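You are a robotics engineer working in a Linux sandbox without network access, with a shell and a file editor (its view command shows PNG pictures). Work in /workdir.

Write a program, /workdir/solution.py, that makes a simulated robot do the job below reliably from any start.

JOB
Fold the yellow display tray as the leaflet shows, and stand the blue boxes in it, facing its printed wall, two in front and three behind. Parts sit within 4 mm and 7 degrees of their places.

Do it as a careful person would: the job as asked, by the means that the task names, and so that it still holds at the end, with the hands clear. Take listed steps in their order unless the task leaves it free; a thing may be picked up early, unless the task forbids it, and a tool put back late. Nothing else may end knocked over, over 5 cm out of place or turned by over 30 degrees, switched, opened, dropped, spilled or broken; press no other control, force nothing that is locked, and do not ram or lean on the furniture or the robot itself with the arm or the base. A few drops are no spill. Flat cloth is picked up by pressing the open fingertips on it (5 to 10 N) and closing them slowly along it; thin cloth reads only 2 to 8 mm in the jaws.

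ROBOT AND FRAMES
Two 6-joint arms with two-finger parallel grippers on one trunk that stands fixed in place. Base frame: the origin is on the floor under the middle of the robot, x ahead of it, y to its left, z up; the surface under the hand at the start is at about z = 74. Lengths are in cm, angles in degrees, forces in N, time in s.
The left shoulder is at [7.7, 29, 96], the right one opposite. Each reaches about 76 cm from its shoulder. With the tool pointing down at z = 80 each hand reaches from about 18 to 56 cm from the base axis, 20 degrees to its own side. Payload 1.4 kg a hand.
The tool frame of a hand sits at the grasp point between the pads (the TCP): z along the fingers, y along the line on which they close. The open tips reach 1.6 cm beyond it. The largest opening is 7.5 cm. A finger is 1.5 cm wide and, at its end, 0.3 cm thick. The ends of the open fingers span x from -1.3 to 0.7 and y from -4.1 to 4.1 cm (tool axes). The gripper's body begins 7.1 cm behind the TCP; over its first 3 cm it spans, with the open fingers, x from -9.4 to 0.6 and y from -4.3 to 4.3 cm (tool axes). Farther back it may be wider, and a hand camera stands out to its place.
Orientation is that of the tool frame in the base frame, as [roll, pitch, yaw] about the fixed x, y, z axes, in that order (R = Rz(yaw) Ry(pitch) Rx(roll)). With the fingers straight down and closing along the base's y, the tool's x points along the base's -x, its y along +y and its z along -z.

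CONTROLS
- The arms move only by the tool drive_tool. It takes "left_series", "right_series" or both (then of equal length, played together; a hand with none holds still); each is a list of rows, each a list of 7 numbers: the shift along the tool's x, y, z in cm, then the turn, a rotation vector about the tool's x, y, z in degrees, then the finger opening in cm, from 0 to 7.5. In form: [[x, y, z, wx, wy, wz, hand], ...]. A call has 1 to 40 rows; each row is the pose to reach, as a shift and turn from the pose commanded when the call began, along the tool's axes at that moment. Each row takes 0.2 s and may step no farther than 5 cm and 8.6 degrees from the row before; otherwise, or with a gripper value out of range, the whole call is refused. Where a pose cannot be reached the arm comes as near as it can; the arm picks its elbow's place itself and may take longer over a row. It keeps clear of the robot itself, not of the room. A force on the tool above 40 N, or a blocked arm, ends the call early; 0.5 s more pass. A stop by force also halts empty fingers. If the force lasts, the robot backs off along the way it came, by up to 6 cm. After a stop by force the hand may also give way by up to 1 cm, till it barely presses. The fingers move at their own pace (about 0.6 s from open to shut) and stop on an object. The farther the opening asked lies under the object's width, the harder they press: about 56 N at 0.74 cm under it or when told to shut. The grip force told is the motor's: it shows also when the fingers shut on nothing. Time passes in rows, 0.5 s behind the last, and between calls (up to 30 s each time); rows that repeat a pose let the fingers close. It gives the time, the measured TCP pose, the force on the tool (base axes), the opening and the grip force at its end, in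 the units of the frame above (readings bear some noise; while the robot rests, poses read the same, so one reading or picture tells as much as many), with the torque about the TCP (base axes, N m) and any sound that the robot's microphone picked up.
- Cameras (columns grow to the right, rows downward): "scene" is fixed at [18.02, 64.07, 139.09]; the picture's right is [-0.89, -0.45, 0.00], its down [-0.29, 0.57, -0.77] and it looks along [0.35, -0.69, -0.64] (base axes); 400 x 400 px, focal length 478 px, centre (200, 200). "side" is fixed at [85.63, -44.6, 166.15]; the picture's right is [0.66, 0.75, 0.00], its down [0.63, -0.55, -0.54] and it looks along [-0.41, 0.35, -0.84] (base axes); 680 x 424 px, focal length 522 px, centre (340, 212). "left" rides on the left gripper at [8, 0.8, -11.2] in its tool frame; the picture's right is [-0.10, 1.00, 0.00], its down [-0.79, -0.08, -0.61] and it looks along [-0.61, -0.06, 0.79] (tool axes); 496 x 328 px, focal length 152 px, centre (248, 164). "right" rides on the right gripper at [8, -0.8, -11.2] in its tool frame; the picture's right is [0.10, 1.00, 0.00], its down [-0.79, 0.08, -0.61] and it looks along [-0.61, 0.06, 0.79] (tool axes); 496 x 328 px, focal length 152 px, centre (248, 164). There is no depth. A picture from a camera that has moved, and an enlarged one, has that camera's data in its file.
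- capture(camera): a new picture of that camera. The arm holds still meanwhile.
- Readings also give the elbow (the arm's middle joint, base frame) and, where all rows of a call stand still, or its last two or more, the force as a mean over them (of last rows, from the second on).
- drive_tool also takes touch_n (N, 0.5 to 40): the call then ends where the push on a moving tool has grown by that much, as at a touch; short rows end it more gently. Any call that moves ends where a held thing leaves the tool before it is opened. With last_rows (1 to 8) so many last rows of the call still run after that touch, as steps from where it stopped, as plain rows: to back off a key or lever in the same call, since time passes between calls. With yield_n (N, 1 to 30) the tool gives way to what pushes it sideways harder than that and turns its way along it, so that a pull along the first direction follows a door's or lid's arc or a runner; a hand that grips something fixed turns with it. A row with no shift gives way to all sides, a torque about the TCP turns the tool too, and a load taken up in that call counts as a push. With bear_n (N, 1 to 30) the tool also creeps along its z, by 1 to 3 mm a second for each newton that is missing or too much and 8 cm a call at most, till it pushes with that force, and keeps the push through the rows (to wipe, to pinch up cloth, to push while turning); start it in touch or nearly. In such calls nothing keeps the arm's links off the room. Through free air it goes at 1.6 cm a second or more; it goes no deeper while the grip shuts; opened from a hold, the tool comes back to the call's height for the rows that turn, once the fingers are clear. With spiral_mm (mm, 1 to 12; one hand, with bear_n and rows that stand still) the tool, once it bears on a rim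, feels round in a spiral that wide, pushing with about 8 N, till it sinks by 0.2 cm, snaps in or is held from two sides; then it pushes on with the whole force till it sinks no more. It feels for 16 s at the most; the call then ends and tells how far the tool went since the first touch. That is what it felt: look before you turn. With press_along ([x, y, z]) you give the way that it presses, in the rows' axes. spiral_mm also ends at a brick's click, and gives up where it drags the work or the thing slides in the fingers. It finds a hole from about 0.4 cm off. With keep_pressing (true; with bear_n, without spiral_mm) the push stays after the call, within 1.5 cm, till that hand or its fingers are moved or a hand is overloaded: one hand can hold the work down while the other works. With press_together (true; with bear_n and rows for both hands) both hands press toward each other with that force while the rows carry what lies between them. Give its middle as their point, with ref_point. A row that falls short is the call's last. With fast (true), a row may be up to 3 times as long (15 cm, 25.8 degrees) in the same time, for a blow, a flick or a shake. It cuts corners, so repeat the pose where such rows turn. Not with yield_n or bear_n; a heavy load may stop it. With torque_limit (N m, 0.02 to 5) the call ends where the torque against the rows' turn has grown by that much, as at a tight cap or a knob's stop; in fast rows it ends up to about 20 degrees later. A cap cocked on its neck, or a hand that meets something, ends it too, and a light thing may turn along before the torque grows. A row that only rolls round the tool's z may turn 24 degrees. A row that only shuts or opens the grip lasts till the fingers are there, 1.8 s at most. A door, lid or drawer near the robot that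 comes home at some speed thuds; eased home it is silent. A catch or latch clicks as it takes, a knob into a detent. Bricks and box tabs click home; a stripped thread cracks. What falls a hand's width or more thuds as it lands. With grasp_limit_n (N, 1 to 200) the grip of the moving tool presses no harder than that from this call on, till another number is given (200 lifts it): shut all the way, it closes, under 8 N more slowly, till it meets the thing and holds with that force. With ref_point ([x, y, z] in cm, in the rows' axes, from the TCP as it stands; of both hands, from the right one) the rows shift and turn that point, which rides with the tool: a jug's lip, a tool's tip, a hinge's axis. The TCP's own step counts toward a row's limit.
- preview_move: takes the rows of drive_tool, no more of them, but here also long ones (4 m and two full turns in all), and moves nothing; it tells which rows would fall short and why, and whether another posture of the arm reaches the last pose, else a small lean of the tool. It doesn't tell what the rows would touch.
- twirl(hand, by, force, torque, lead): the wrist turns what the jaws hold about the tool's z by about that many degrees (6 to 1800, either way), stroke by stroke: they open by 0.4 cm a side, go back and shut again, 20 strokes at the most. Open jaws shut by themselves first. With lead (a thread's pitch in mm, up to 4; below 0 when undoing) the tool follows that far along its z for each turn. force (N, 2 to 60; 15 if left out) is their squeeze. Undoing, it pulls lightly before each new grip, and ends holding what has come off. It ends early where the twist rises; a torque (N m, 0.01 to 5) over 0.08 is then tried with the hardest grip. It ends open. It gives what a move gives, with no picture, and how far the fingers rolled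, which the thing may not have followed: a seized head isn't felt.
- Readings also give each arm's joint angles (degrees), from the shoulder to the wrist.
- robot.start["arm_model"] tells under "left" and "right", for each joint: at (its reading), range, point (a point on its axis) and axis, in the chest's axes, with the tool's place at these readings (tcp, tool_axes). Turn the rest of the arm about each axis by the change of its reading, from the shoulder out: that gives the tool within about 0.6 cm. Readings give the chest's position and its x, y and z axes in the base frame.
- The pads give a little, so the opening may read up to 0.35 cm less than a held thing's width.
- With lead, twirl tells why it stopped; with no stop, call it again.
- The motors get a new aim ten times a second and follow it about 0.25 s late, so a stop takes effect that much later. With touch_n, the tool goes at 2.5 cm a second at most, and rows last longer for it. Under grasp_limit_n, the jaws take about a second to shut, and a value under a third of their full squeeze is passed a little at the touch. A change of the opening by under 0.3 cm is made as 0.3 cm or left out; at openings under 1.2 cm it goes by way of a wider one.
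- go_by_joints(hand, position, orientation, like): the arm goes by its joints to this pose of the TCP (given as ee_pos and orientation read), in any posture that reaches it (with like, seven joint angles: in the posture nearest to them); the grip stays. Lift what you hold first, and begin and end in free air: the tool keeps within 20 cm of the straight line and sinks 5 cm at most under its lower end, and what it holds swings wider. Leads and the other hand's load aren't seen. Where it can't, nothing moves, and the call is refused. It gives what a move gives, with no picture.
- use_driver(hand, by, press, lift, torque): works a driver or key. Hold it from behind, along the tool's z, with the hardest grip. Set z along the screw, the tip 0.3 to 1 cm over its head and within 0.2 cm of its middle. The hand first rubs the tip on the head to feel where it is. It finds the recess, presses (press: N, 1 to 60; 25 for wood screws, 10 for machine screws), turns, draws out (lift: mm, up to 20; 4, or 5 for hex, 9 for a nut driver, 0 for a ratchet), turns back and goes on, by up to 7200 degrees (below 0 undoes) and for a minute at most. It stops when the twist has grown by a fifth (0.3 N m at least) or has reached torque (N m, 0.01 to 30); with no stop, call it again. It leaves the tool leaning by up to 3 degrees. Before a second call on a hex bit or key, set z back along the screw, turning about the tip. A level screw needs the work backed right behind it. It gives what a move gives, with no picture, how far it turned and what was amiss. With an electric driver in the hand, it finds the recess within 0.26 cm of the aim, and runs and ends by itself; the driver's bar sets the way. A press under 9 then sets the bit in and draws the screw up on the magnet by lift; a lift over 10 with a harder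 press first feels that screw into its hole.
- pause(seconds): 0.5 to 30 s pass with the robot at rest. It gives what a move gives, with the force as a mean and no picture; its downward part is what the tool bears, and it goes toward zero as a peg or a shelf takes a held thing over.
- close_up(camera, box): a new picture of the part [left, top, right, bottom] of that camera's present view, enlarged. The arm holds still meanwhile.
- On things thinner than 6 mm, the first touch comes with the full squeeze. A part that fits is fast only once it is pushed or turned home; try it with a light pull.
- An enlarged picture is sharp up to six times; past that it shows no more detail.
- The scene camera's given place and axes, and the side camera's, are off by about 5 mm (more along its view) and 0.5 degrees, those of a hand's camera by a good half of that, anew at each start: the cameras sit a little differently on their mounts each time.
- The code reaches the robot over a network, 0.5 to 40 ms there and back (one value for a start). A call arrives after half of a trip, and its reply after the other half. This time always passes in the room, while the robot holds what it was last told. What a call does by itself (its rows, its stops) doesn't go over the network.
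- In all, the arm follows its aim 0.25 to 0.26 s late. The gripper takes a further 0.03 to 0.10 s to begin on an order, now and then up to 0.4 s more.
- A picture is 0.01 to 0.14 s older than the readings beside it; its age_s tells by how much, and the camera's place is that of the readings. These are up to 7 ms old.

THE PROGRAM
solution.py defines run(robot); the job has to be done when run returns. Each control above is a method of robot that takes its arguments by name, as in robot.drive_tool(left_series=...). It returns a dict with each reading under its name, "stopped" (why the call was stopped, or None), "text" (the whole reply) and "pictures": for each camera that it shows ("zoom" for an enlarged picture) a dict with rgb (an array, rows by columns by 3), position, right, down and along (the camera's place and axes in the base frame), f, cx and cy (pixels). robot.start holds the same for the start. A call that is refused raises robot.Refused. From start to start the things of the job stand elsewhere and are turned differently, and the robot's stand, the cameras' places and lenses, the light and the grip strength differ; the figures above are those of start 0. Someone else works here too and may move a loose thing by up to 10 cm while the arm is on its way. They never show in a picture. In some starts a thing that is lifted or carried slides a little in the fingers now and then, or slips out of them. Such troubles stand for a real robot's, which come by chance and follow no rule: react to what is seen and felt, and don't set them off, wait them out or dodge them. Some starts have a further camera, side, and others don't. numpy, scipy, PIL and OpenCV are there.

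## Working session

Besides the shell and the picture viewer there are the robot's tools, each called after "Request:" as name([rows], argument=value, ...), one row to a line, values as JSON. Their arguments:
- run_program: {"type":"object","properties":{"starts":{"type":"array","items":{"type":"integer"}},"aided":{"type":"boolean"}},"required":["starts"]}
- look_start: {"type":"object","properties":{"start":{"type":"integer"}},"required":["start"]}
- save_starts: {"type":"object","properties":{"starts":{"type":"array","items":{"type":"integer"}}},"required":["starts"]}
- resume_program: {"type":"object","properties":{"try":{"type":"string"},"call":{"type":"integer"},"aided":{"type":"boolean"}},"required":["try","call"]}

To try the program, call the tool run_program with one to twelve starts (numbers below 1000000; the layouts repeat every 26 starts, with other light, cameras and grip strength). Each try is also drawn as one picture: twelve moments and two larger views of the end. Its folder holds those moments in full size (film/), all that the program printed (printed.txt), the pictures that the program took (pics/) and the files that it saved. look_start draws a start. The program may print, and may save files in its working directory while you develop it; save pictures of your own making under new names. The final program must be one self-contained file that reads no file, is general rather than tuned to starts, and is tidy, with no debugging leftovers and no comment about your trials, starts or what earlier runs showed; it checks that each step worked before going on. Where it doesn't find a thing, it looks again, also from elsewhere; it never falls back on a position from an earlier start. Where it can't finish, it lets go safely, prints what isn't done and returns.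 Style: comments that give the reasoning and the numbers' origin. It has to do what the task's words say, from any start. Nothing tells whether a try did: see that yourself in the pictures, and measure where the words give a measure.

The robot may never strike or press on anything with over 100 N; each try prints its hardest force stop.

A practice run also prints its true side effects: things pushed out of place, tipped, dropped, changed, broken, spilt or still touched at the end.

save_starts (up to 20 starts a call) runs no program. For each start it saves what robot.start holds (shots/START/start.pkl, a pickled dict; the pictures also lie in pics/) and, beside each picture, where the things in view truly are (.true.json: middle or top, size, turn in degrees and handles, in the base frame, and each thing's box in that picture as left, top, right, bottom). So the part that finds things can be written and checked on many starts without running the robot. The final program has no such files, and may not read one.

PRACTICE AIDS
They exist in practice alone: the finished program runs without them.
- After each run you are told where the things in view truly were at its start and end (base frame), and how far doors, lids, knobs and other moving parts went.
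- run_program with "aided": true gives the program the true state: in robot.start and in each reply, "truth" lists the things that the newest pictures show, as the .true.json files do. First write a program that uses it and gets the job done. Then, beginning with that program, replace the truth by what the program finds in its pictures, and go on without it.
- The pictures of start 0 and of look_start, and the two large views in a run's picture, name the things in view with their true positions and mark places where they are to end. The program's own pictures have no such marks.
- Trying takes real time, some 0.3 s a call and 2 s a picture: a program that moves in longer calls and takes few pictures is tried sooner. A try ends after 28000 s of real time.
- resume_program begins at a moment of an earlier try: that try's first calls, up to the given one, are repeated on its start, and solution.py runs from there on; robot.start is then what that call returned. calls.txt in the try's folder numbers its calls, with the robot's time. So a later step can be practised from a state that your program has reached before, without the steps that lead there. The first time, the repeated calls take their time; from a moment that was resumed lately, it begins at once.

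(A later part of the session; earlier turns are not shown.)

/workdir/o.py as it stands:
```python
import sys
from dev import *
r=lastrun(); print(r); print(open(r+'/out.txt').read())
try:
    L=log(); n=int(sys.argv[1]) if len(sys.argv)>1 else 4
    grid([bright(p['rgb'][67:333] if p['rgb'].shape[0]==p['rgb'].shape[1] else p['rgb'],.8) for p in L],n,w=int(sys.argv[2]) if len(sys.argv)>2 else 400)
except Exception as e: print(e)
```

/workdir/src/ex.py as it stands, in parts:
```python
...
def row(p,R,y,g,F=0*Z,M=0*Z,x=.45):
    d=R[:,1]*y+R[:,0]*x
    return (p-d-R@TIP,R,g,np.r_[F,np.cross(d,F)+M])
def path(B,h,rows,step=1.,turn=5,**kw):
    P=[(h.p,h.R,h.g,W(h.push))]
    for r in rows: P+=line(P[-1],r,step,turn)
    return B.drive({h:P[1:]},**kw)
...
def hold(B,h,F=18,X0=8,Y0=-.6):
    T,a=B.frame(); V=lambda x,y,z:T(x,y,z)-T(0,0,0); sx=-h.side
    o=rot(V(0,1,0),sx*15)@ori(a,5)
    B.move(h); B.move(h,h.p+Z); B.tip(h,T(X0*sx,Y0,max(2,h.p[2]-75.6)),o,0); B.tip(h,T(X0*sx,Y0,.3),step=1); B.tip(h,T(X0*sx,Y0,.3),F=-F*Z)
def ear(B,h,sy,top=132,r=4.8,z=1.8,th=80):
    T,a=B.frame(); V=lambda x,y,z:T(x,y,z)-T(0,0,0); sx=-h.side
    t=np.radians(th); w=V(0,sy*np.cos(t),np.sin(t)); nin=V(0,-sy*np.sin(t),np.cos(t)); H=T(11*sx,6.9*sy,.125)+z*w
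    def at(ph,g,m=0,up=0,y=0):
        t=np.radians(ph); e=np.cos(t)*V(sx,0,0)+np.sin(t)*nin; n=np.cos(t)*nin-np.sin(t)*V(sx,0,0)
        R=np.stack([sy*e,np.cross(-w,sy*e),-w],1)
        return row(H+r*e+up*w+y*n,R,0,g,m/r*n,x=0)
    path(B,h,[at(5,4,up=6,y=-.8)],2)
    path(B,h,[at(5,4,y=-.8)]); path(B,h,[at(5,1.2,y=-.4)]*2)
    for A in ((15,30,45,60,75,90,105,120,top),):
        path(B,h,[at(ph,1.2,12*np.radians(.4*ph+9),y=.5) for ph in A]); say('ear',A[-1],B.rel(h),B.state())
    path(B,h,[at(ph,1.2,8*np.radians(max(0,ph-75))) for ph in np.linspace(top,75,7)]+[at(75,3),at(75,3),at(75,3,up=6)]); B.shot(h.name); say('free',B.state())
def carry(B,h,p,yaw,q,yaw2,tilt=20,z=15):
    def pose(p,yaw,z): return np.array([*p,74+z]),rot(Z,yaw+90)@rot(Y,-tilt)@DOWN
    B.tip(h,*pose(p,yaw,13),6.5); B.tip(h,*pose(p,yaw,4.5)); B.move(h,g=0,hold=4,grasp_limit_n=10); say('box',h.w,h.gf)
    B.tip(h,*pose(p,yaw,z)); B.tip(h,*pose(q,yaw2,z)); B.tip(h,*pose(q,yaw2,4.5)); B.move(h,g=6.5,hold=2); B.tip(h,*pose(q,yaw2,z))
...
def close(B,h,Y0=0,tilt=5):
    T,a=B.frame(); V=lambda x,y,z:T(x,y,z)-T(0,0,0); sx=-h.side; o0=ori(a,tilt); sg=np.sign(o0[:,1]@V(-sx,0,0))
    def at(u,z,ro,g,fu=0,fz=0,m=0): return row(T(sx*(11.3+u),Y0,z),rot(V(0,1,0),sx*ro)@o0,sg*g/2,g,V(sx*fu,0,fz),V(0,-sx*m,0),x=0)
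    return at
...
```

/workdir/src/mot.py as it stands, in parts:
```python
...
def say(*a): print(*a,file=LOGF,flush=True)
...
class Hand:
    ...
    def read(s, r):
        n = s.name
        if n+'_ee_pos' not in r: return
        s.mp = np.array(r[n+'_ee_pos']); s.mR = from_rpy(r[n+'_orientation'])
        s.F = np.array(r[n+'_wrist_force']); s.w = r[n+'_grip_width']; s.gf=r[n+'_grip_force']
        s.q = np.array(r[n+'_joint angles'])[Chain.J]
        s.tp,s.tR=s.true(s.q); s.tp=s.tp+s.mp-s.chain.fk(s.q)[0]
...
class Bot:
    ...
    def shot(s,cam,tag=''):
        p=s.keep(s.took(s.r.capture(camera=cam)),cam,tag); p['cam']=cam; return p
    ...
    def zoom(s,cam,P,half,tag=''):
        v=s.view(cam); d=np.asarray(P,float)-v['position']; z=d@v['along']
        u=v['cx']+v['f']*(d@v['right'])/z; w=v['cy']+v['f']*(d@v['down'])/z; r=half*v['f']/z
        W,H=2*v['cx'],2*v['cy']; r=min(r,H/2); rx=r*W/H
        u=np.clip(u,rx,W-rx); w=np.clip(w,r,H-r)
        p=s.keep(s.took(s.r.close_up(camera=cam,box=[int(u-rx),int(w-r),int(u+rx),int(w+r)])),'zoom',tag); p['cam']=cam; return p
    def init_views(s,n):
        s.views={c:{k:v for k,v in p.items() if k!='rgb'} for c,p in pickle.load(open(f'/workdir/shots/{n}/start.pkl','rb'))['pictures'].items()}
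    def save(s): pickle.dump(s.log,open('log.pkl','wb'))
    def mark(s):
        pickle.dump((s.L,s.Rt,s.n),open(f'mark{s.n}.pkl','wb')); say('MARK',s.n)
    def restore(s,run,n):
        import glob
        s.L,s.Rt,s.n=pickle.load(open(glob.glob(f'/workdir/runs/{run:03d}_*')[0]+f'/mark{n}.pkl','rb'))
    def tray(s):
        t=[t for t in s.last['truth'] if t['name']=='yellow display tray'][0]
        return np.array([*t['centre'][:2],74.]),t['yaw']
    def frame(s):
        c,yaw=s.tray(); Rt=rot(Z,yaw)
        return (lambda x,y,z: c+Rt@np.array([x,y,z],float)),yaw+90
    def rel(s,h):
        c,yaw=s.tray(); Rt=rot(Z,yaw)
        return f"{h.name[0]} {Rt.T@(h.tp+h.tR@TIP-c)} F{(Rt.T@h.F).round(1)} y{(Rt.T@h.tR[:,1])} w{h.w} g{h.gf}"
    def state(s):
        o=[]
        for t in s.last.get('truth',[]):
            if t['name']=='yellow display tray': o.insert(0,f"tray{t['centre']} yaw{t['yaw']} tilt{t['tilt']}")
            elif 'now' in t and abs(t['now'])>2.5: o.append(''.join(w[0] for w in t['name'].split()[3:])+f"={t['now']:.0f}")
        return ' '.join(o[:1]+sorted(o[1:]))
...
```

Request:
resume_program(try="042_start11", call=139, aided=true)

```text
start 11: the program ran to its end; ended at 399 s after 49 calls; force stops 0; side effects: offer tray is still touched; picture: runs/044_start11/film.png
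truly, at the start (base frame, cm): yellow display tray middle [47.2, -6.9, 74.1], turned -91.0 degrees; cistern block box middle [40.4, 20.1, 78.1], turned -107.0 degrees; cistern block box middle [49.7, 25.2, 78.1], turned -81.0 degrees; cistern block box middle [28.3, -24.8, 78.1], turned -69.0 degrees; cistern block box middle [41.0, -40.0, 78.1], turned -106.0 degrees; cistern block box middle [57.0, -37.3, 78.1], turned -111.0 degrees; yellow display tray left front ear middle [38.1, 7.4, 74.1], turned to 0.0 degrees (shut 90.0, open 0.0); yellow display tray left outer wall middle [47.6, 7.1, 74.1], turned to 0.0 degrees (shut 90.0, open 0.0); yellow display tray left wall top middle [47.6, 10.1, 74.1], turned to 0.0 degrees (shut 90.0, open 0.0); yellow display tray front wall middle [37.7, -6.7, 74.1], turned to 0.0 degrees (shut 90.0, open 0.0); yellow display tray left inner wall middle [47.7, 13.0, 74.1], turned to 0.0 degrees (shut 90.0, open 0.0); yellow display tray left back ear middle [57.0, 6.9, 74.1], turned to 0.0 degrees (shut 90.0, open 0.0); yellow display tray back wall middle [56.8, -7.1, 74.1], turned to 0.0 degrees (shut 90.0, open 0.0); yellow display tray right front ear middle [37.5, -20.8, 74.1], turned to 0.0 degrees (shut 90.0, open 0.0); yellow display tray right outer wall middle [46.9, -20.9, 74.1], turned to 0.0 degrees (shut 90.0, open 0.0); yellow display tray right wall top middle [46.8, -23.9, 74.1], turned to 0.0 degrees (shut 90.0, open 0.0)
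truly, at the end (base frame, cm): yellow display tray middle [38.5, -3.4, 74.1], turned -98.0 degrees; cistern block box middle [57.7, 17.1, 78.1], turned -90.0 degrees; cistern block box middle [50.2, 25.6, 78.1], turned -81.0 degrees; cistern block box middle [51.5, -29.1, 78.1], turned -91.0 degrees; cistern block box middle [59.6, -26.9, 78.1], turned -90.0 degrees; cistern block box middle [57.0, -37.3, 78.1], turned -111.0 degrees; yellow display tray right inner wall middle [35.7, -22.9, 75.1], turned to 20.2 degrees (shut 90.0, open 0.0); yellow display tray right wall top middle [36.1, -20.2, 74.2], turned to 0.2 degrees (shut 90.0, open 0.0); yellow display tray front wall middle [31.1, -2.3, 76.8], turned to 77.4 degrees (shut 90.0, open 0.0); yellow display tray left outer wall middle [40.5, 10.5, 74.2], turned to 0.5 degrees (shut 90.0, open 0.0); yellow display tray back wall middle [46.0, -4.5, 76.7], turned to 75.0 degrees (shut 90.0, open 0.0); yellow display tray right outer wall middle [36.5, -17.2, 74.2], turned to 0.1 degrees (shut 90.0, open 0.0); yellow display tray left front ear middle [32.7, 11.6, 76.5], turned to -7.4 degrees (shut 90.0, open 0.0); yellow display tray left wall top middle [40.9, 13.4, 74.2], turned to 0.2 degrees (shut 90.0, open 0.0); yellow display tray left back ear middle [48.2, 9.4, 76.5], turned to -3.6 degrees (shut 90.0, open 0.0); yellow display tray right front ear middle [32.3, -14.6, 77.3], turned to 71.4 degrees (shut 90.0, open 0.0)
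truly, parts that move: yellow display tray left front ear turns from 90 (shut) to 0 (open) degrees: 0 at the start, -20.5 to 0 on the way, -7.4 at the end; yellow display tray left outer wall turns from 90 (shut) to 0 (open) degrees: 0 at the start, 0 to 1 on the way, 0.5 at the end; yellow display tray left wall top turns from 90 (shut) to 0 (open) degrees: 0 at the start, 0 to 0.2 on the way, 0.2 at the end; yellow display tray front wall turns from 90 (shut) to 0 (open) degrees: 0 at the start, 0 to 144.1 on the way, 77.4 at the end; yellow display tray left inner wall turns from 90 (shut) to 0 (open) degrees: 0 at the start, 0 to 19.7 on the way, 19.7 at the end; yellow display tray left back ear turns from 90 (shut) to 0 (open) degrees: 0 at the start, -15 to 1.2 on the way, -3.6 at the end; yellow display tray back wall turns from 90 (shut) to 0 (open) degrees: 0 at the start, 0 to 142 on the way, 75 at the end; yellow display tray right front ear turns from 90 (shut) to 0 (open) degrees: 0 at the start, -20.5 to 140.9 on the way, 71.4 at the end
```

```bash
cd /workdir; python3 o.py 3 500 | cut -c1-220
```

```text
/workdir/runs/044_start11
95 1.39 r [5.98 4.37 3.94] F[-3.6  7.6 -2.1] y[ 0.04 -1.    0.06] w3.26 g1.3 tray[38.8, -3.3, 74.1] yaw-97.0 tilt0 bw=105 fw=70 liw=20
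110 1.37 r [6.04 3.21 3.54] F[-0.9  6.1  0.6] y[ 0.04 -1.    0.09] w3.26 g1.9 tray[38.8, -3.3, 74.1] yaw-97.0 tilt0 bw=122 fw=70 liw=20
122 1.22 r [6.1  2.47 3.02] F[1.5 1.9 6.8] y[ 0.04 -0.99  0.12] w3.26 g0.7 tray[38.8, -3.3, 74.1] yaw-97.0 tilt0 bw=136 fw=70 liw=20
134 0.57 r [6.12 2.38 2.86] F[-0.2  2.6 12.8] y[ 0.04 -0.99  0.13] w3.26 g0.8 tray[38.8, -3.3, 74.1] yaw-97.0 tilt0 bw=138 fw=70 lbe=-7 liw=20 rbe=-7
146 -0.17 r [6.05 2.52 2.48] F[-1.4  3.1 15.5] y[ 0.04 -0.99  0.12] w3.22 g0.0 tray[38.8, -3.3, 74.1] yaw-97.0 tilt0 bw=142 fw=70 lbe=-15 liw=20 rbe=-15
158 -1.6 r [5.95 3.6  1.61] F[ 1.8  0.7 13.4] y[ 0.04 -1.    0.05] w3.26 g0.5 tray[38.8, -3.3, 74.1] yaw-97.0 tilt0 bw=141 fw=70 lbe=-15 liw=20 rbe=-15
free tray[38.5, -3.4, 74.1] yaw-98.0 tilt0 bw=81 fw=70 lbe=-4 liw=20 rbe=-4
95 1.2 r [ 5.24 -3.77  4.46] F[ 3.  -6.5 -0.6] y[ 0.01 -1.   -0.04] w3.26 g0.7 tray[38.5, -3.4, 74.1] yaw-98.0 tilt0 bw=81 fw=107 lbe=-4 liw=20
110 1.0 r [ 5.22 -2.8   4.1 ] F[ 2.9 -6.8  1.7] y[ 0.   -1.   -0.07] w3.26 g1.8 tray[38.5, -3.4, 74.1] yaw-98.0 tilt0 bw=81 fw=120 lbe=-4 liw=20
122 0.83 r [ 5.22 -2.1   3.65] F[ 0.5 -4.1  2.9] y[ 0.01 -1.   -0.09] w3.26 g1.5 tray[38.5, -3.4, 74.1] yaw-98.0 tilt0 bw=81 fw=132 lbe=-4 liw=20
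134 0.26 r [ 5.25 -1.93  3.35] F[ 0.5 -1.5  8.6] y[ 0.01 -1.   -0.09] w3.26 g0.9 tray[38.5, -3.4, 74.1] yaw-98.0 tilt0 bw=81 fw=136 lbe=-4 lfe=-3 liw=20 rfe=-3
146 -0.27 r [ 5.26 -1.86  3.02] F[ 1.9 -3.7 13.3] y[ 0.   -1.   -0.08] w3.22 g0.3 tray[38.5, -3.4, 74.1] yaw-98.0 tilt0 bw=81 fw=141 lbe=-4 lfe=-12 liw=20 rfe=-12
158 -0.93 r [ 5.27 -2.11  2.49] F[ 1.5 -3.8 17.4] y[ 0.01 -1.   -0.05] w3.22 g0.0 tray[38.5, -3.4, 74.1] yaw-98.0 tilt0 bw=81 fw=144 lbe=-4 lfe=-20 liw=20 rfe=-20
free tray[38.5, -3.4, 74.1] yaw-98.0 tilt0 bw=81 fw=81 lbe=-4 lfe=-7 liw=20 rfe=-7
MARK 169
ear 132 r [ 6.72 -4.33  2.35] F[ 2.4 -2.2  1.7] y[-0.74 -0.67 -0.04] w1.26 g0.3 tray[38.5, -3.4, 74.1] yaw-98.0 tilt0 bw=81 fw=78 lbe=-4 lfe=-7 liw=20 rfe=141
free tray[38.5, -3.4, 74.1] yaw-98.0 tilt0 bw=81 fw=77 lbe=-4 lfe=-7 liw=20 rfe=71
ear 132 r [6.67 4.68 2.32] F[ 2.5 -4.   1.1] y[-0.74  0.67 -0.  ] w1.26 g0.6 tray[38.5, -3.4, 74.1] yaw-98.0 tilt0 bw=75 fw=77 lbe=-4 lfe=-7 liw=20 rbe=142 rfe=71
free tray[38.5, -3.4, 74.1] yaw-98.0 tilt0 bw=75 lbe=-4 lfe=-7 liw=20 rbe=72 rfe=71
MARK 181
MARK 188
```

```bash
cd /workdir
cat > solution.py <<'E'
import sys; sys.path.insert(0,'/workdir/src')
from ex import *
def run(robot):
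    B=Bot(robot); B.init_views(11); B.restore(44,188); L,R=B.L,B.Rt
    at=close(B,R); T,a=B.frame(); ex=T(1,0,0)-T(0,0,0); off=0
    for i,A in enumerate(([(9.3,.7,38,0,-1),(8.8,3,38,0,-1,1),(7.6,4.9,38,0,-1.5,1),(6.3,6.4,38,0,-2),(4.7,7.4,38,0,-2.2),(2.8,8.1,40,2,-2.2),(.8,8.4,42,4.5,-2,-1)],
        [(-1.87,7.3,42,4.5,-2,-2)],[(-2.44,5.8,33,4.2,-2.5,-2)],[(-2.38,4.5,28,3.55,-2.5,-2)],[(-1.9,3.45,23,2.7,-2.5,-3)],[(-1.45,2.7,15,1.87,-3,-3)],[(-1.25,2.05,3,1.4,-3,-3)],[(-.85,1.9,0,.8,-2,-2,15)]*3,[(-.85,1.9,0,.3,-2,-2,15)]*3)):
        path(B,R,[at(v[0]+off,*v[1:]) for v in A],grasp_limit_n=40); e=(R.p-R.tp)@ex-off; off+=.7*e
        B.zoom('scene',T(12,0,3),9); say(A[-1],round(e,2),B.rel(R),B.state())
    B.mark(); B.save()
E
```

```text
(no output)
```

Request:
resume_program(try="044_start11", call=188, aided=true)

```text
start 11: the program ran to its end; ended at 413 s after 18 calls; force stops 0; side effects: offer tray is still touched; offer tray right side is still touched; offer tray right inner is still touched; picture: runs/045_start11/film.png
truly, at the start (base frame, cm): yellow display tray middle [47.2, -6.9, 74.1], turned -91.0 degrees; cistern block box middle [40.4, 20.1, 78.1], turned -107.0 degrees; cistern block box middle [49.7, 25.2, 78.1], turned -81.0 degrees; cistern block box middle [28.3, -24.8, 78.1], turned -69.0 degrees; cistern block box middle [41.0, -40.0, 78.1], turned -106.0 degrees; cistern block box middle [57.0, -37.3, 78.1], turned -111.0 degrees; yellow display tray left front ear middle [38.1, 7.4, 74.1], turned to 0.0 degrees (shut 90.0, open 0.0); yellow display tray left outer wall middle [47.6, 7.1, 74.1], turned to 0.0 degrees (shut 90.0, open 0.0); yellow display tray left wall top middle [47.6, 10.1, 74.1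], turned to 0.0 degrees (shut 90.0, open 0.0); yellow display tray front wall middle [37.7, -6.7, 74.1], turned to 0.0 degrees (shut 90.0, open 0.0); yellow display tray left inner wall middle [47.7, 13.0, 74.1], turned to 0.0 degrees (shut 90.0, open 0.0); yellow display tray left back ear middle [57.0, 6.9, 74.1], turned to 0.0 degrees (shut 90.0, open 0.0); yellow display tray back wall middle [56.8, -7.1, 74.1], turned to 0.0 degrees (shut 90.0, open 0.0); yellow display tray right front ear middle [37.5, -20.8, 74.1], turned to 0.0 degrees (shut 90.0, open 0.0); yellow display tray right outer wall middle [46.9, -20.9, 74.1], turned to 0.0 degrees (shut 90.0, open 0.0); yellow display tray right wall top middle [46.8, -23.9, 74.1], turned to 0.0 degrees (shut 90.0, open 0.0)
truly, at the end (base frame, cm): yellow display tray middle [38.5, -3.4, 74.1], turned -98.0 degrees; cistern block box middle [57.7, 17.1, 78.1], turned -90.0 degrees; cistern block box middle [50.2, 25.6, 78.1], turned -81.0 degrees; cistern block box middle [51.5, -29.1, 78.1], turned -91.0 degrees; cistern block box middle [59.6, -26.9, 78.1], turned -90.0 degrees; cistern block box middle [57.0, -37.3, 78.1], turned -111.0 degrees; yellow display tray right wall top middle [36.9, -14.5, 79.8], turned to 8.5 degrees (shut 90.0, open 0.0); yellow display tray right inner wall middle [37.2, -12.4, 78.6], turned to 117.1 degrees (shut 90.0, open 0.0); yellow display tray right outer wall middle [36.9, -14.6, 76.8], turned to 90.0 degrees (shut 90.0, open 0.0); yellow display tray right front ear middle [32.6, -13.7, 77.3], turned to 89.7 degrees (shut 90.0, open 0.0); yellow display tray right back ear middle [41.3, -14.9, 77.3], turned to 89.7 degrees (shut 90.0, open 0.0); yellow display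 tray front wall middle [31.1, -2.3, 76.8], turned to 77.8 degrees (shut 90.0, open 0.0); yellow display tray left outer wall middle [40.5, 10.5, 74.2], turned to 0.5 degrees (shut 90.0, open 0.0); yellow display tray back wall middle [45.9, -4.4, 76.8], turned to 77.8 degrees (shut 90.0, open 0.0); yellow display tray left front ear middle [32.8, 11.6, 76.5], turned to -7.3 degrees (shut 90.0, open 0.0); yellow display tray left wall top middle [40.9, 13.4, 74.2], turned to 0.2 degrees (shut 90.0, open 0.0)
truly, parts that move: yellow display tray left front ear turns from 90 (shut) to 0 (open) degrees: 0 at the start, -20.5 to 0 on the way, -7.3 at the end; yellow display tray left outer wall turns from 90 (shut) to 0 (open) degrees: 0 at the start, 0 to 0.9 on the way, 0.5 at the end; yellow display tray left wall top turns from 90 (shut) to 0 (open) degrees: 0 at the start, 0 to 0.2 on the way, 0.2 at the end; yellow display tray front wall turns from 90 (shut) to 0 (open) degrees: 0 at the start, 0 to 144.1 on the way, 77.8 at the end; yellow display tray left inner wall turns from 90 (shut) to 0 (open) degrees: 0 at the start, 0 to 19.7 on the way, 19.7 at the end; yellow display tray left back ear turns from 90 (shut) to 0 (open) degrees: 0 at the start, -15 to 0 on the way, -3.6 at the end; yellow display tray back wall turns from 90 (shut) to 0 (open) degrees: 0 at the start, 0 to 142 on the way, 77.8 at the end; yellow display tray right front ear turns from 90 (shut) to 0 (open) degrees: 0 at the start, -20.5 to 140.9 on the way, 89.7 at the end
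```

```bash
cd /workdir; python3 o.py 3 400 | cut -c1-220 | sed 's/lbe=[-0-9]* //; s/lfe=[-0-9]* //; s/liw=[-0-9]* //; s/low=[-0-9]* //'
```

```text
/workdir/runs/045_start11
(0.8, 8.4, 42, 4.5, -2, -1) 0.26 r [13.5  -0.11  7.09] F[ 2.  -0.6  4.8] y[-0.73 -0.    0.68] w4.48 g0.4 tray[38.5, -3.4, 74.1] yaw-98.0 tilt0 bw=74 fw=74 rbe=81 rfe=81 riw=51 row=64 rwt=11
(-1.87, 7.3, 42, 4.5, -2, -2) 0.22 r [10.85 -0.07  6.19] F[1.7 1.1 3.9] y[-0.73 -0.01  0.69] w4.51 g0.9 tray[38.5, -3.4, 74.1] yaw-98.0 tilt0 bw=74 fw=74 rbe=86 rfe=86 riw=61 row=78 rwt=13
(-2.44, 5.8, 33, 4.2, -2.5, -2) 0.68 r [ 9.87 -0.02  5.61] F[ 2.6 -4.2  4.2] y[-0.81 -0.    0.59] w4.22 g0.7 tray[38.5, -3.4, 74.1] yaw-98.0 tilt0 bw=74 fw=74 rbe=90 rfe=90 riw=64 row=89 rwt=12
(-2.38, 4.5, 28, 3.55, -2.5, -2) 0.42 r [9.99 0.04 4.63] F[ 2.3 -2.6  3.9] y[-0.85 -0.01  0.52] w3.55 g0.8 tray[38.5, -3.4, 74.1] yaw-98.0 tilt0 bw=74 fw=74 rbe=92 rfe=92 riw=88 row=91 rwt=13
(-1.9, 3.45, 23, 2.7, -2.5, -3) 0.3 r [10.22  0.04  4.65] F[ 3.7 -3.1  9.2] y[-0.88  0.    0.47] w2.77 g13.0 tray[38.5, -3.4, 74.1] yaw-98.0 tilt0 bw=75 fw=75 rbe=91 rfe=91 riw=100 row=91 rwt=8
(-1.45, 2.7, 15, 1.87, -3, -3) 0.3 r [10.29  0.06  4.7 ] F[ 4.4 -2.2 13.9] y[-0.93  0.01  0.36] w2.41 g36.1 tray[38.5, -3.4, 74.1] yaw-98.0 tilt0 bw=76 fw=76 rbe=90 rfe=90 riw=108 row=90 rwt=6
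(-1.25, 2.05, 3, 1.4, -3, -3) 0.26 r [10.33  0.04  4.83] F[ 5.1 -3.3 18.2] y[-0.99  0.01  0.15] w2.15 g33.9 tray[38.5, -3.4, 74.1] yaw-98.0 tilt0 bw=77 fw=77 rbe=90 rfe=90 riw=112 row=90 rwt=7
(-0.85, 1.9, 0, 0.8, -2, -2, 15) 0.26 r [10.44  0.07  4.8 ] F[ 2.6 -1.  19.2] y[-1.    0.01  0.09] w2.07 g29.8 tray[38.5, -3.4, 74.1] yaw-98.0 tilt0 bw=77 fw=77 rbe=90 rfe=90 riw=114 row=90 rwt=9
(-0.85, 1.9, 0, 0.3, -2, -2, 15) -0.04 r [10.51  0.04  4.78] F[ 3.2 -2.6 17.7] y[-1.    0.01  0.09] w1.92 g35.2 tray[38.5, -3.4, 74.1] yaw-98.0 tilt0 bw=78 fw=78 rbe=90 rfe=90 riw=117 row=90 rwt=8
MARK 206
```

View /workdir/pics/m.png

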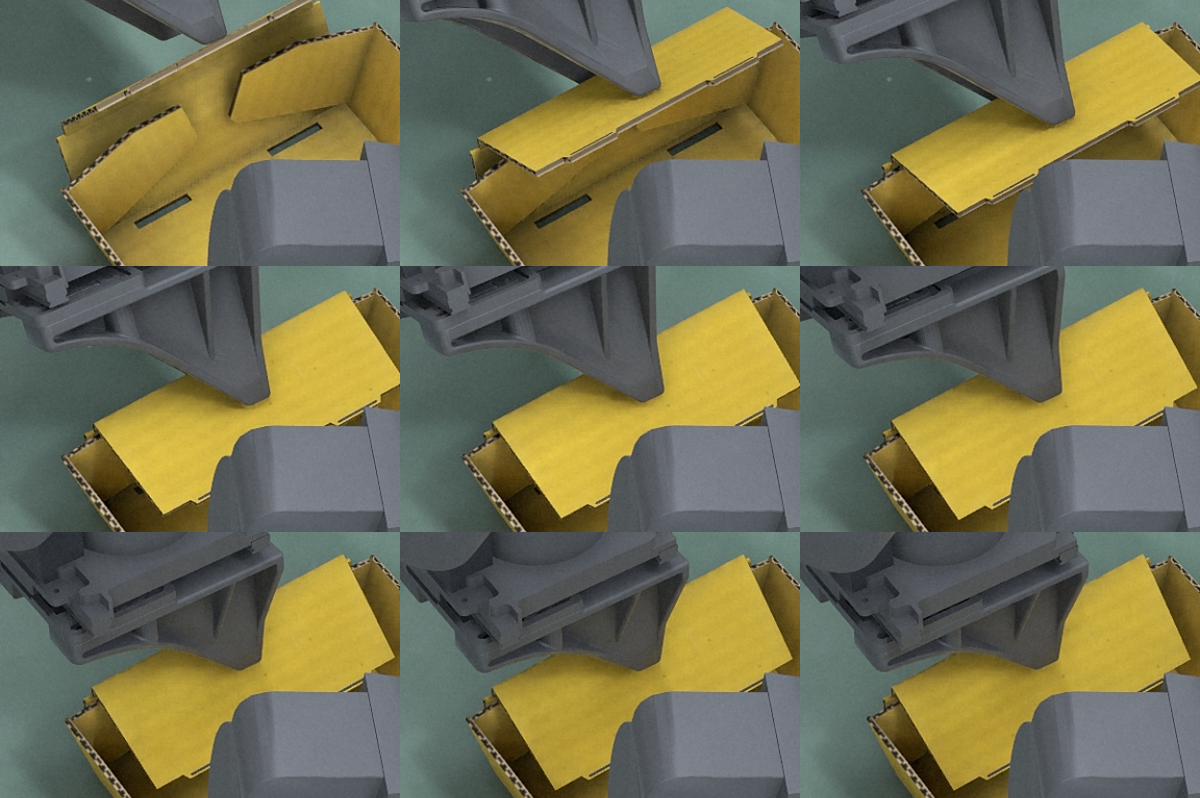

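```bash
cd /workdir
python3 - <<'E'
s=open('/workdir/src/ex.py').read()
a=s.index("    path(B,h,[at(5,4,y=-.8)]);"); b=s.index("def carry")
s=s[:a]+'''    path(B,h,[at(5,4,y=-.8)]+[at(5,0,y=-.2)]*6,grasp_limit_n=15)
    for A in ((15,30,45,60,75,90),(105,120,top)):
        path(B,h,[at(ph,0,8*np.radians(.4*ph+9)) for ph in A]); say('ear',A[-1],B.rel(h),B.state())
    path(B,h,[at(ph,0,8*np.radians(max(0,ph-80))) for ph in np.linspace(top,80,7)]+[at(78,2.5)]*3+[at(78,2.5,up=6)]); B.shot(h.name); say('free',B.state())
'''+s[b:]
s=s.replace("return row(H+r*e+up*w+y*n,R,0,g,m/r*n,x=0)","return row(H+r*e+up*w+y*n,R,0,g,-Z*1.*(g==0 and ph>40),m*np.cross(e,n),x=0)")
open('/workdir/src/ex.py','w').write(s)
E
cat > solution.py <<'E'
import sys; sys.path.insert(0,'/workdir/src')
from ex import *
def run(robot):
    B=Bot(robot); B.init_views(11); B.restore(44,169); L,R=B.L,B.Rt
    ear(B,R,-1,top=142,th=86); ear(B,R,1,top=142,th=86); B.mark()
    at=close(B,R); path(B,R,[at(12.5,8,35,0)],2); path(B,R,[at(12.5,.7,35,0)]); hold(B,L,F=20,X0=4); B.mark()
    at=close(B,R); T,a=B.frame(); ex=T(1,0,0)-T(0,0,0); off=0
    for i,A in enumerate(([(9.3,.7,38,0,-1),(8.8,3,38,0,-1,1),(7.6,4.9,38,0,-1.5,1),(6.3,6.6,38,0,-2),(4.7,7.8,38,0,-2),(2.8,8.6,40,2,-2),(.4,8.9,42,4.8,-1.5,-1),(-2.4,7.7,42,5.2,-1.5,-1.5)],
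        [(-3.8,6,36,5.2,-1.5,-2)],[(-3.8,4.5,24,4.5,-1,-3)],[(-3.1,3.1,15,3.5,-1,-4)],[(-2.2,2.3,10,2.4,-1,-4)],[(-1.4,1.9,3,1.5,-1,-3)],[(-.85,1.8,0,.8,-1,-2,10)]*3,[(-.85,1.8,0,.3,-1,-2,10)]*3)):
        path(B,R,[at(v[0]+off,*v[1:]) for v in A],grasp_limit_n=40); e=(R.p-R.tp)@ex-off; off+=.5*e
        B.zoom('scene',T(12,0,3),9); say(A[-1],round(e,2),B.rel(R),B.state())
    B.mark(); B.save()
E
```

```text
(no output)
```

Request:
resume_program(try="044_start11", call=169, aided=true)

```text
start 11: the program ran to its end; ended at 417 s after 35 calls; force stops 0; side effects: offer tray is still touched; offer tray right side is still touched; offer tray right inner is still touched; picture: runs/046_start11/film.png
truly, at the start (base frame, cm): yellow display tray middle [47.2, -6.9, 74.1], turned -91.0 degrees; cistern block box middle [40.4, 20.1, 78.1], turned -107.0 degrees; cistern block box middle [49.7, 25.2, 78.1], turned -81.0 degrees; cistern block box middle [28.3, -24.8, 78.1], turned -69.0 degrees; cistern block box middle [41.0, -40.0, 78.1], turned -106.0 degrees; cistern block box middle [57.0, -37.3, 78.1], turned -111.0 degrees; yellow display tray left front ear middle [38.1, 7.4, 74.1], turned to 0.0 degrees (shut 90.0, open 0.0); yellow display tray left outer wall middle [47.6, 7.1, 74.1], turned to 0.0 degrees (shut 90.0, open 0.0); yellow display tray left wall top middle [47.6, 10.1, 74.1], turned to 0.0 degrees (shut 90.0, open 0.0); yellow display tray front wall middle [37.7, -6.7, 74.1], turned to 0.0 degrees (shut 90.0, open 0.0); yellow display tray left inner wall middle [47.7, 13.0, 74.1], turned to 0.0 degrees (shut 90.0, open 0.0); yellow display tray left back ear middle [57.0, 6.9, 74.1], turned to 0.0 degrees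 (shut 90.0, open 0.0); yellow display tray back wall middle [56.8, -7.1, 74.1], turned to 0.0 degrees (shut 90.0, open 0.0); yellow display tray right front ear middle [37.5, -20.8, 74.1], turned to 0.0 degrees (shut 90.0, open 0.0); yellow display tray right outer wall middle [46.9, -20.9, 74.1], turned to 0.0 degrees (shut 90.0, open 0.0); yellow display tray right wall top middle [46.8, -23.9, 74.1], turned to 0.0 degrees (shut 90.0, open 0.0)
truly, at the end (base frame, cm): yellow display tray middle [38.4, -3.4, 74.1], turned -99.0 degrees; cistern block box middle [57.7, 17.1, 78.1], turned -90.0 degrees; cistern block box middle [50.2, 25.6, 78.1], turned -81.0 degrees; cistern block box middle [51.5, -29.1, 78.1], turned -91.0 degrees; cistern block box middle [59.6, -26.9, 78.1], turned -90.0 degrees; cistern block box middle [57.0, -37.3, 78.1], turned -111.0 degrees; yellow display tray right wall top middle [36.6, -14.5, 79.8], turned to 24.4 degrees (shut 90.0, open 0.0); yellow display tray right inner wall middle [36.9, -12.7, 78.1], turned to 116.1 degrees (shut 90.0, open 0.0); yellow display tray right outer wall middle [36.6, -14.6, 76.8], turned to 89.5 degrees (shut 90.0, open 0.0); yellow display tray right front ear middle [32.4, -13.6, 77.2], turned to 89.5 degrees (shut 90.0, open 0.0); yellow display tray right back ear middle [40.9, -14.9, 77.2], turned to 89.5 degrees (shut 90.0, open 0.0); yellow display tray front wall middle [31.1, -2.2, 76.8], turned to 79.7 degrees (shut 90.0, open 0.0); yellow display tray left outer wall middle [40.5, 10.4, 74.2], turned to 0.5 degrees (shut 90.0, open 0.0); yellow display tray back wall middle [45.6, -4.5, 76.8], turned to 79.7 degrees (shut 90.0, open 0.0); yellow display tray left front ear middle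 [32.9, 11.7, 76.6], turned to -7.3 degrees (shut 90.0, open 0.0); yellow display tray left wall top middle [41.0, 13.4, 74.2], turned to 0.2 degrees (shut 90.0, open 0.0)
truly, parts that move: yellow display tray left front ear turns from 90 (shut) to 0 (open) degrees: 0 at the start, -20.5 to 0 on the way, -7.3 at the end; yellow display tray left outer wall turns from 90 (shut) to 0 (open) degrees: 0 at the start, 0 to 0.9 on the way, 0.5 at the end; yellow display tray left wall top turns from 90 (shut) to 0 (open) degrees: 0 at the start, 0 to 0.2 on the way, 0.2 at the end; yellow display tray front wall turns from 90 (shut) to 0 (open) degrees: 0 at the start, 0 to 144.1 on the way, 79.7 at the end; yellow display tray left inner wall turns from 90 (shut) to 0 (open) degrees: 0 at the start, 0 to 19.7 on the way, 19.7 at the end; yellow display tray left back ear turns from 90 (shut) to 0 (open) degrees: 0 at the start, -15 to 0 on the way, -3.6 at the end; yellow display tray back wall turns from 90 (shut) to 0 (open) degrees: 0 at the start, 0 to 142 on the way, 79.7 at the end; yellow display tray right front ear turns from 90 (shut) to 0 (open) degrees: 0 at the start, -20.5 to 141.9 on the way, 89.5 at the end
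```

```bash
cd /workdir; python3 o.py 3 400 | cut -c1-220 | sed 's/lbe=[-0-9]* //; s/lfe=[-0-9]* //; s/liw=[-0-9]* //; s/low=[-0-9]* //'
```

```text
/workdir/runs/046_start11
ear 90 r [11.   -2.01  2.22] F[ 2.2 -3.2  1.5] y[-1.   -0.01 -0.  ] w0.26 g17.2 tray[38.4, -3.4, 74.1] yaw-99.0 tilt0 fw=86 rbe=-4 rfe=90 riw=20
ear 142 r [ 7.13 -3.88  2.17] F[ 1.3 -0.4  1.3] y[-0.6  -0.8  -0.05] w0.26 g17.8 tray[38.4, -3.4, 74.1] yaw-99.0 tilt0 bw=81 fw=85 rfe=142
free tray[38.4, -3.4, 74.1] yaw-99.0 tilt0 bw=81 fw=82 rfe=74
ear 90 r [10.96  2.31  2.04] F[ 1.8 -1.7 -1. ] y[-1.  0. -0.] w0.26 g17.2 tray[38.4, -3.4, 74.1] yaw-99.0 tilt0 bw=86 rbe=90 rfe=74 riw=20
ear 142 r [7.71 3.77 2.03] F[ 2.1 -1.   1.9] y[-0.68  0.73 -0.07] w0.41 g16.0 tray[38.4, -3.4, 74.1] yaw-99.0 tilt0 bw=83 rbe=133 rfe=74
free tray[38.4, -3.4, 74.1] yaw-99.0 tilt0 bw=81 rbe=72 rfe=74
MARK 181
MARK 188
(-2.4, 7.7, 42, 5.2, -1.5, -1.5) 0.19 r [10.62 -0.05  6.24] F[2.  0.7 3.6] y[-0.73 -0.    0.68] w5.18 g0.1 tray[38.4, -3.4, 74.1] yaw-99.0 tilt0 bw=75 fw=76 rbe=86 rfe=86 riw=62 row=77 rwt=13
(-3.8, 6, 36, 5.2, -1.5, -2) 0.2 r [9.37 0.01 5.17] F[ 2.  -2.2  4.7] y[-0.79 -0.01  0.61] w5.22 g1.2 tray[38.4, -3.4, 74.1] yaw-99.0 tilt0 bw=75 fw=76 rbe=93 rfe=93 riw=66 row=91 rwt=12
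(-3.8, 4.5, 24, 4.5, -1, -3) 0.09 r [9.43 0.08 4.28] F[ 2.5 -1.6  4.7] y[-0.9  -0.    0.43] w4.51 g0.3 tray[38.4, -3.4, 74.1] yaw-99.0 tilt0 bw=75 fw=76 rbe=95 rfe=96 riw=88 row=92 rwt=13
(-3.1, 3.1, 15, 3.5, -1, -4) 0.13 r [9.7  0.06 4.01] F[ 5.5 -1.9 13. ] y[-0.95  0.01  0.3 ] w3.63 g21.0 tray[38.4, -3.4, 74.1] yaw-99.0 tilt0 bw=76 fw=76 rbe=90 rfe=90 riw=111 row=90 rwt=4
(-2.2, 2.3, 10, 2.4, -1, -4) 0.37 r [9.83 0.05 3.92] F[ 4.8 -3.8 13.9] y[-0.97  0.01  0.22] w3.37 g37.5 tray[38.4, -3.4, 74.1] yaw-99.0 tilt0 bw=76 fw=77 rbe=90 rfe=90 riw=111 row=90 rwt=10
(-1.4, 1.9, 3, 1.5, -1, -3) 0.57 r [9.98 0.07 3.85] F[ 3.8 -2.8 14.5] y[-0.99  0.01  0.12] w3.03 g33.6 tray[38.4, -3.4, 74.1] yaw-99.0 tilt0 bw=78 fw=78 rbe=90 rfe=90 riw=113 row=90 rwt=15
(-0.85, 1.8, 0, 0.8, -1, -2, 10) 0.62 r [10.12  0.09  3.77] F[ 3.5 -4.3 11.8] y[-1.    0.01  0.07] w2.77 g31.0 tray[38.4, -3.4, 74.1] yaw-99.0 tilt0 bw=78 fw=78 rbe=90 rfe=90 riw=114 row=90 rwt=18
(-0.85, 1.8, 0, 0.3, -1, -2, 10) 0.11 r [10.4   0.09  3.73] F[ 2.1 -1.6 13.1] y[-1.    0.01  0.06] w2.29 g28.5 tray[38.4, -3.4, 74.1] yaw-99.0 tilt0 bw=80 fw=80 rbe=90 rfe=90 riw=116 row=90 rwt=24
MARK 204
```

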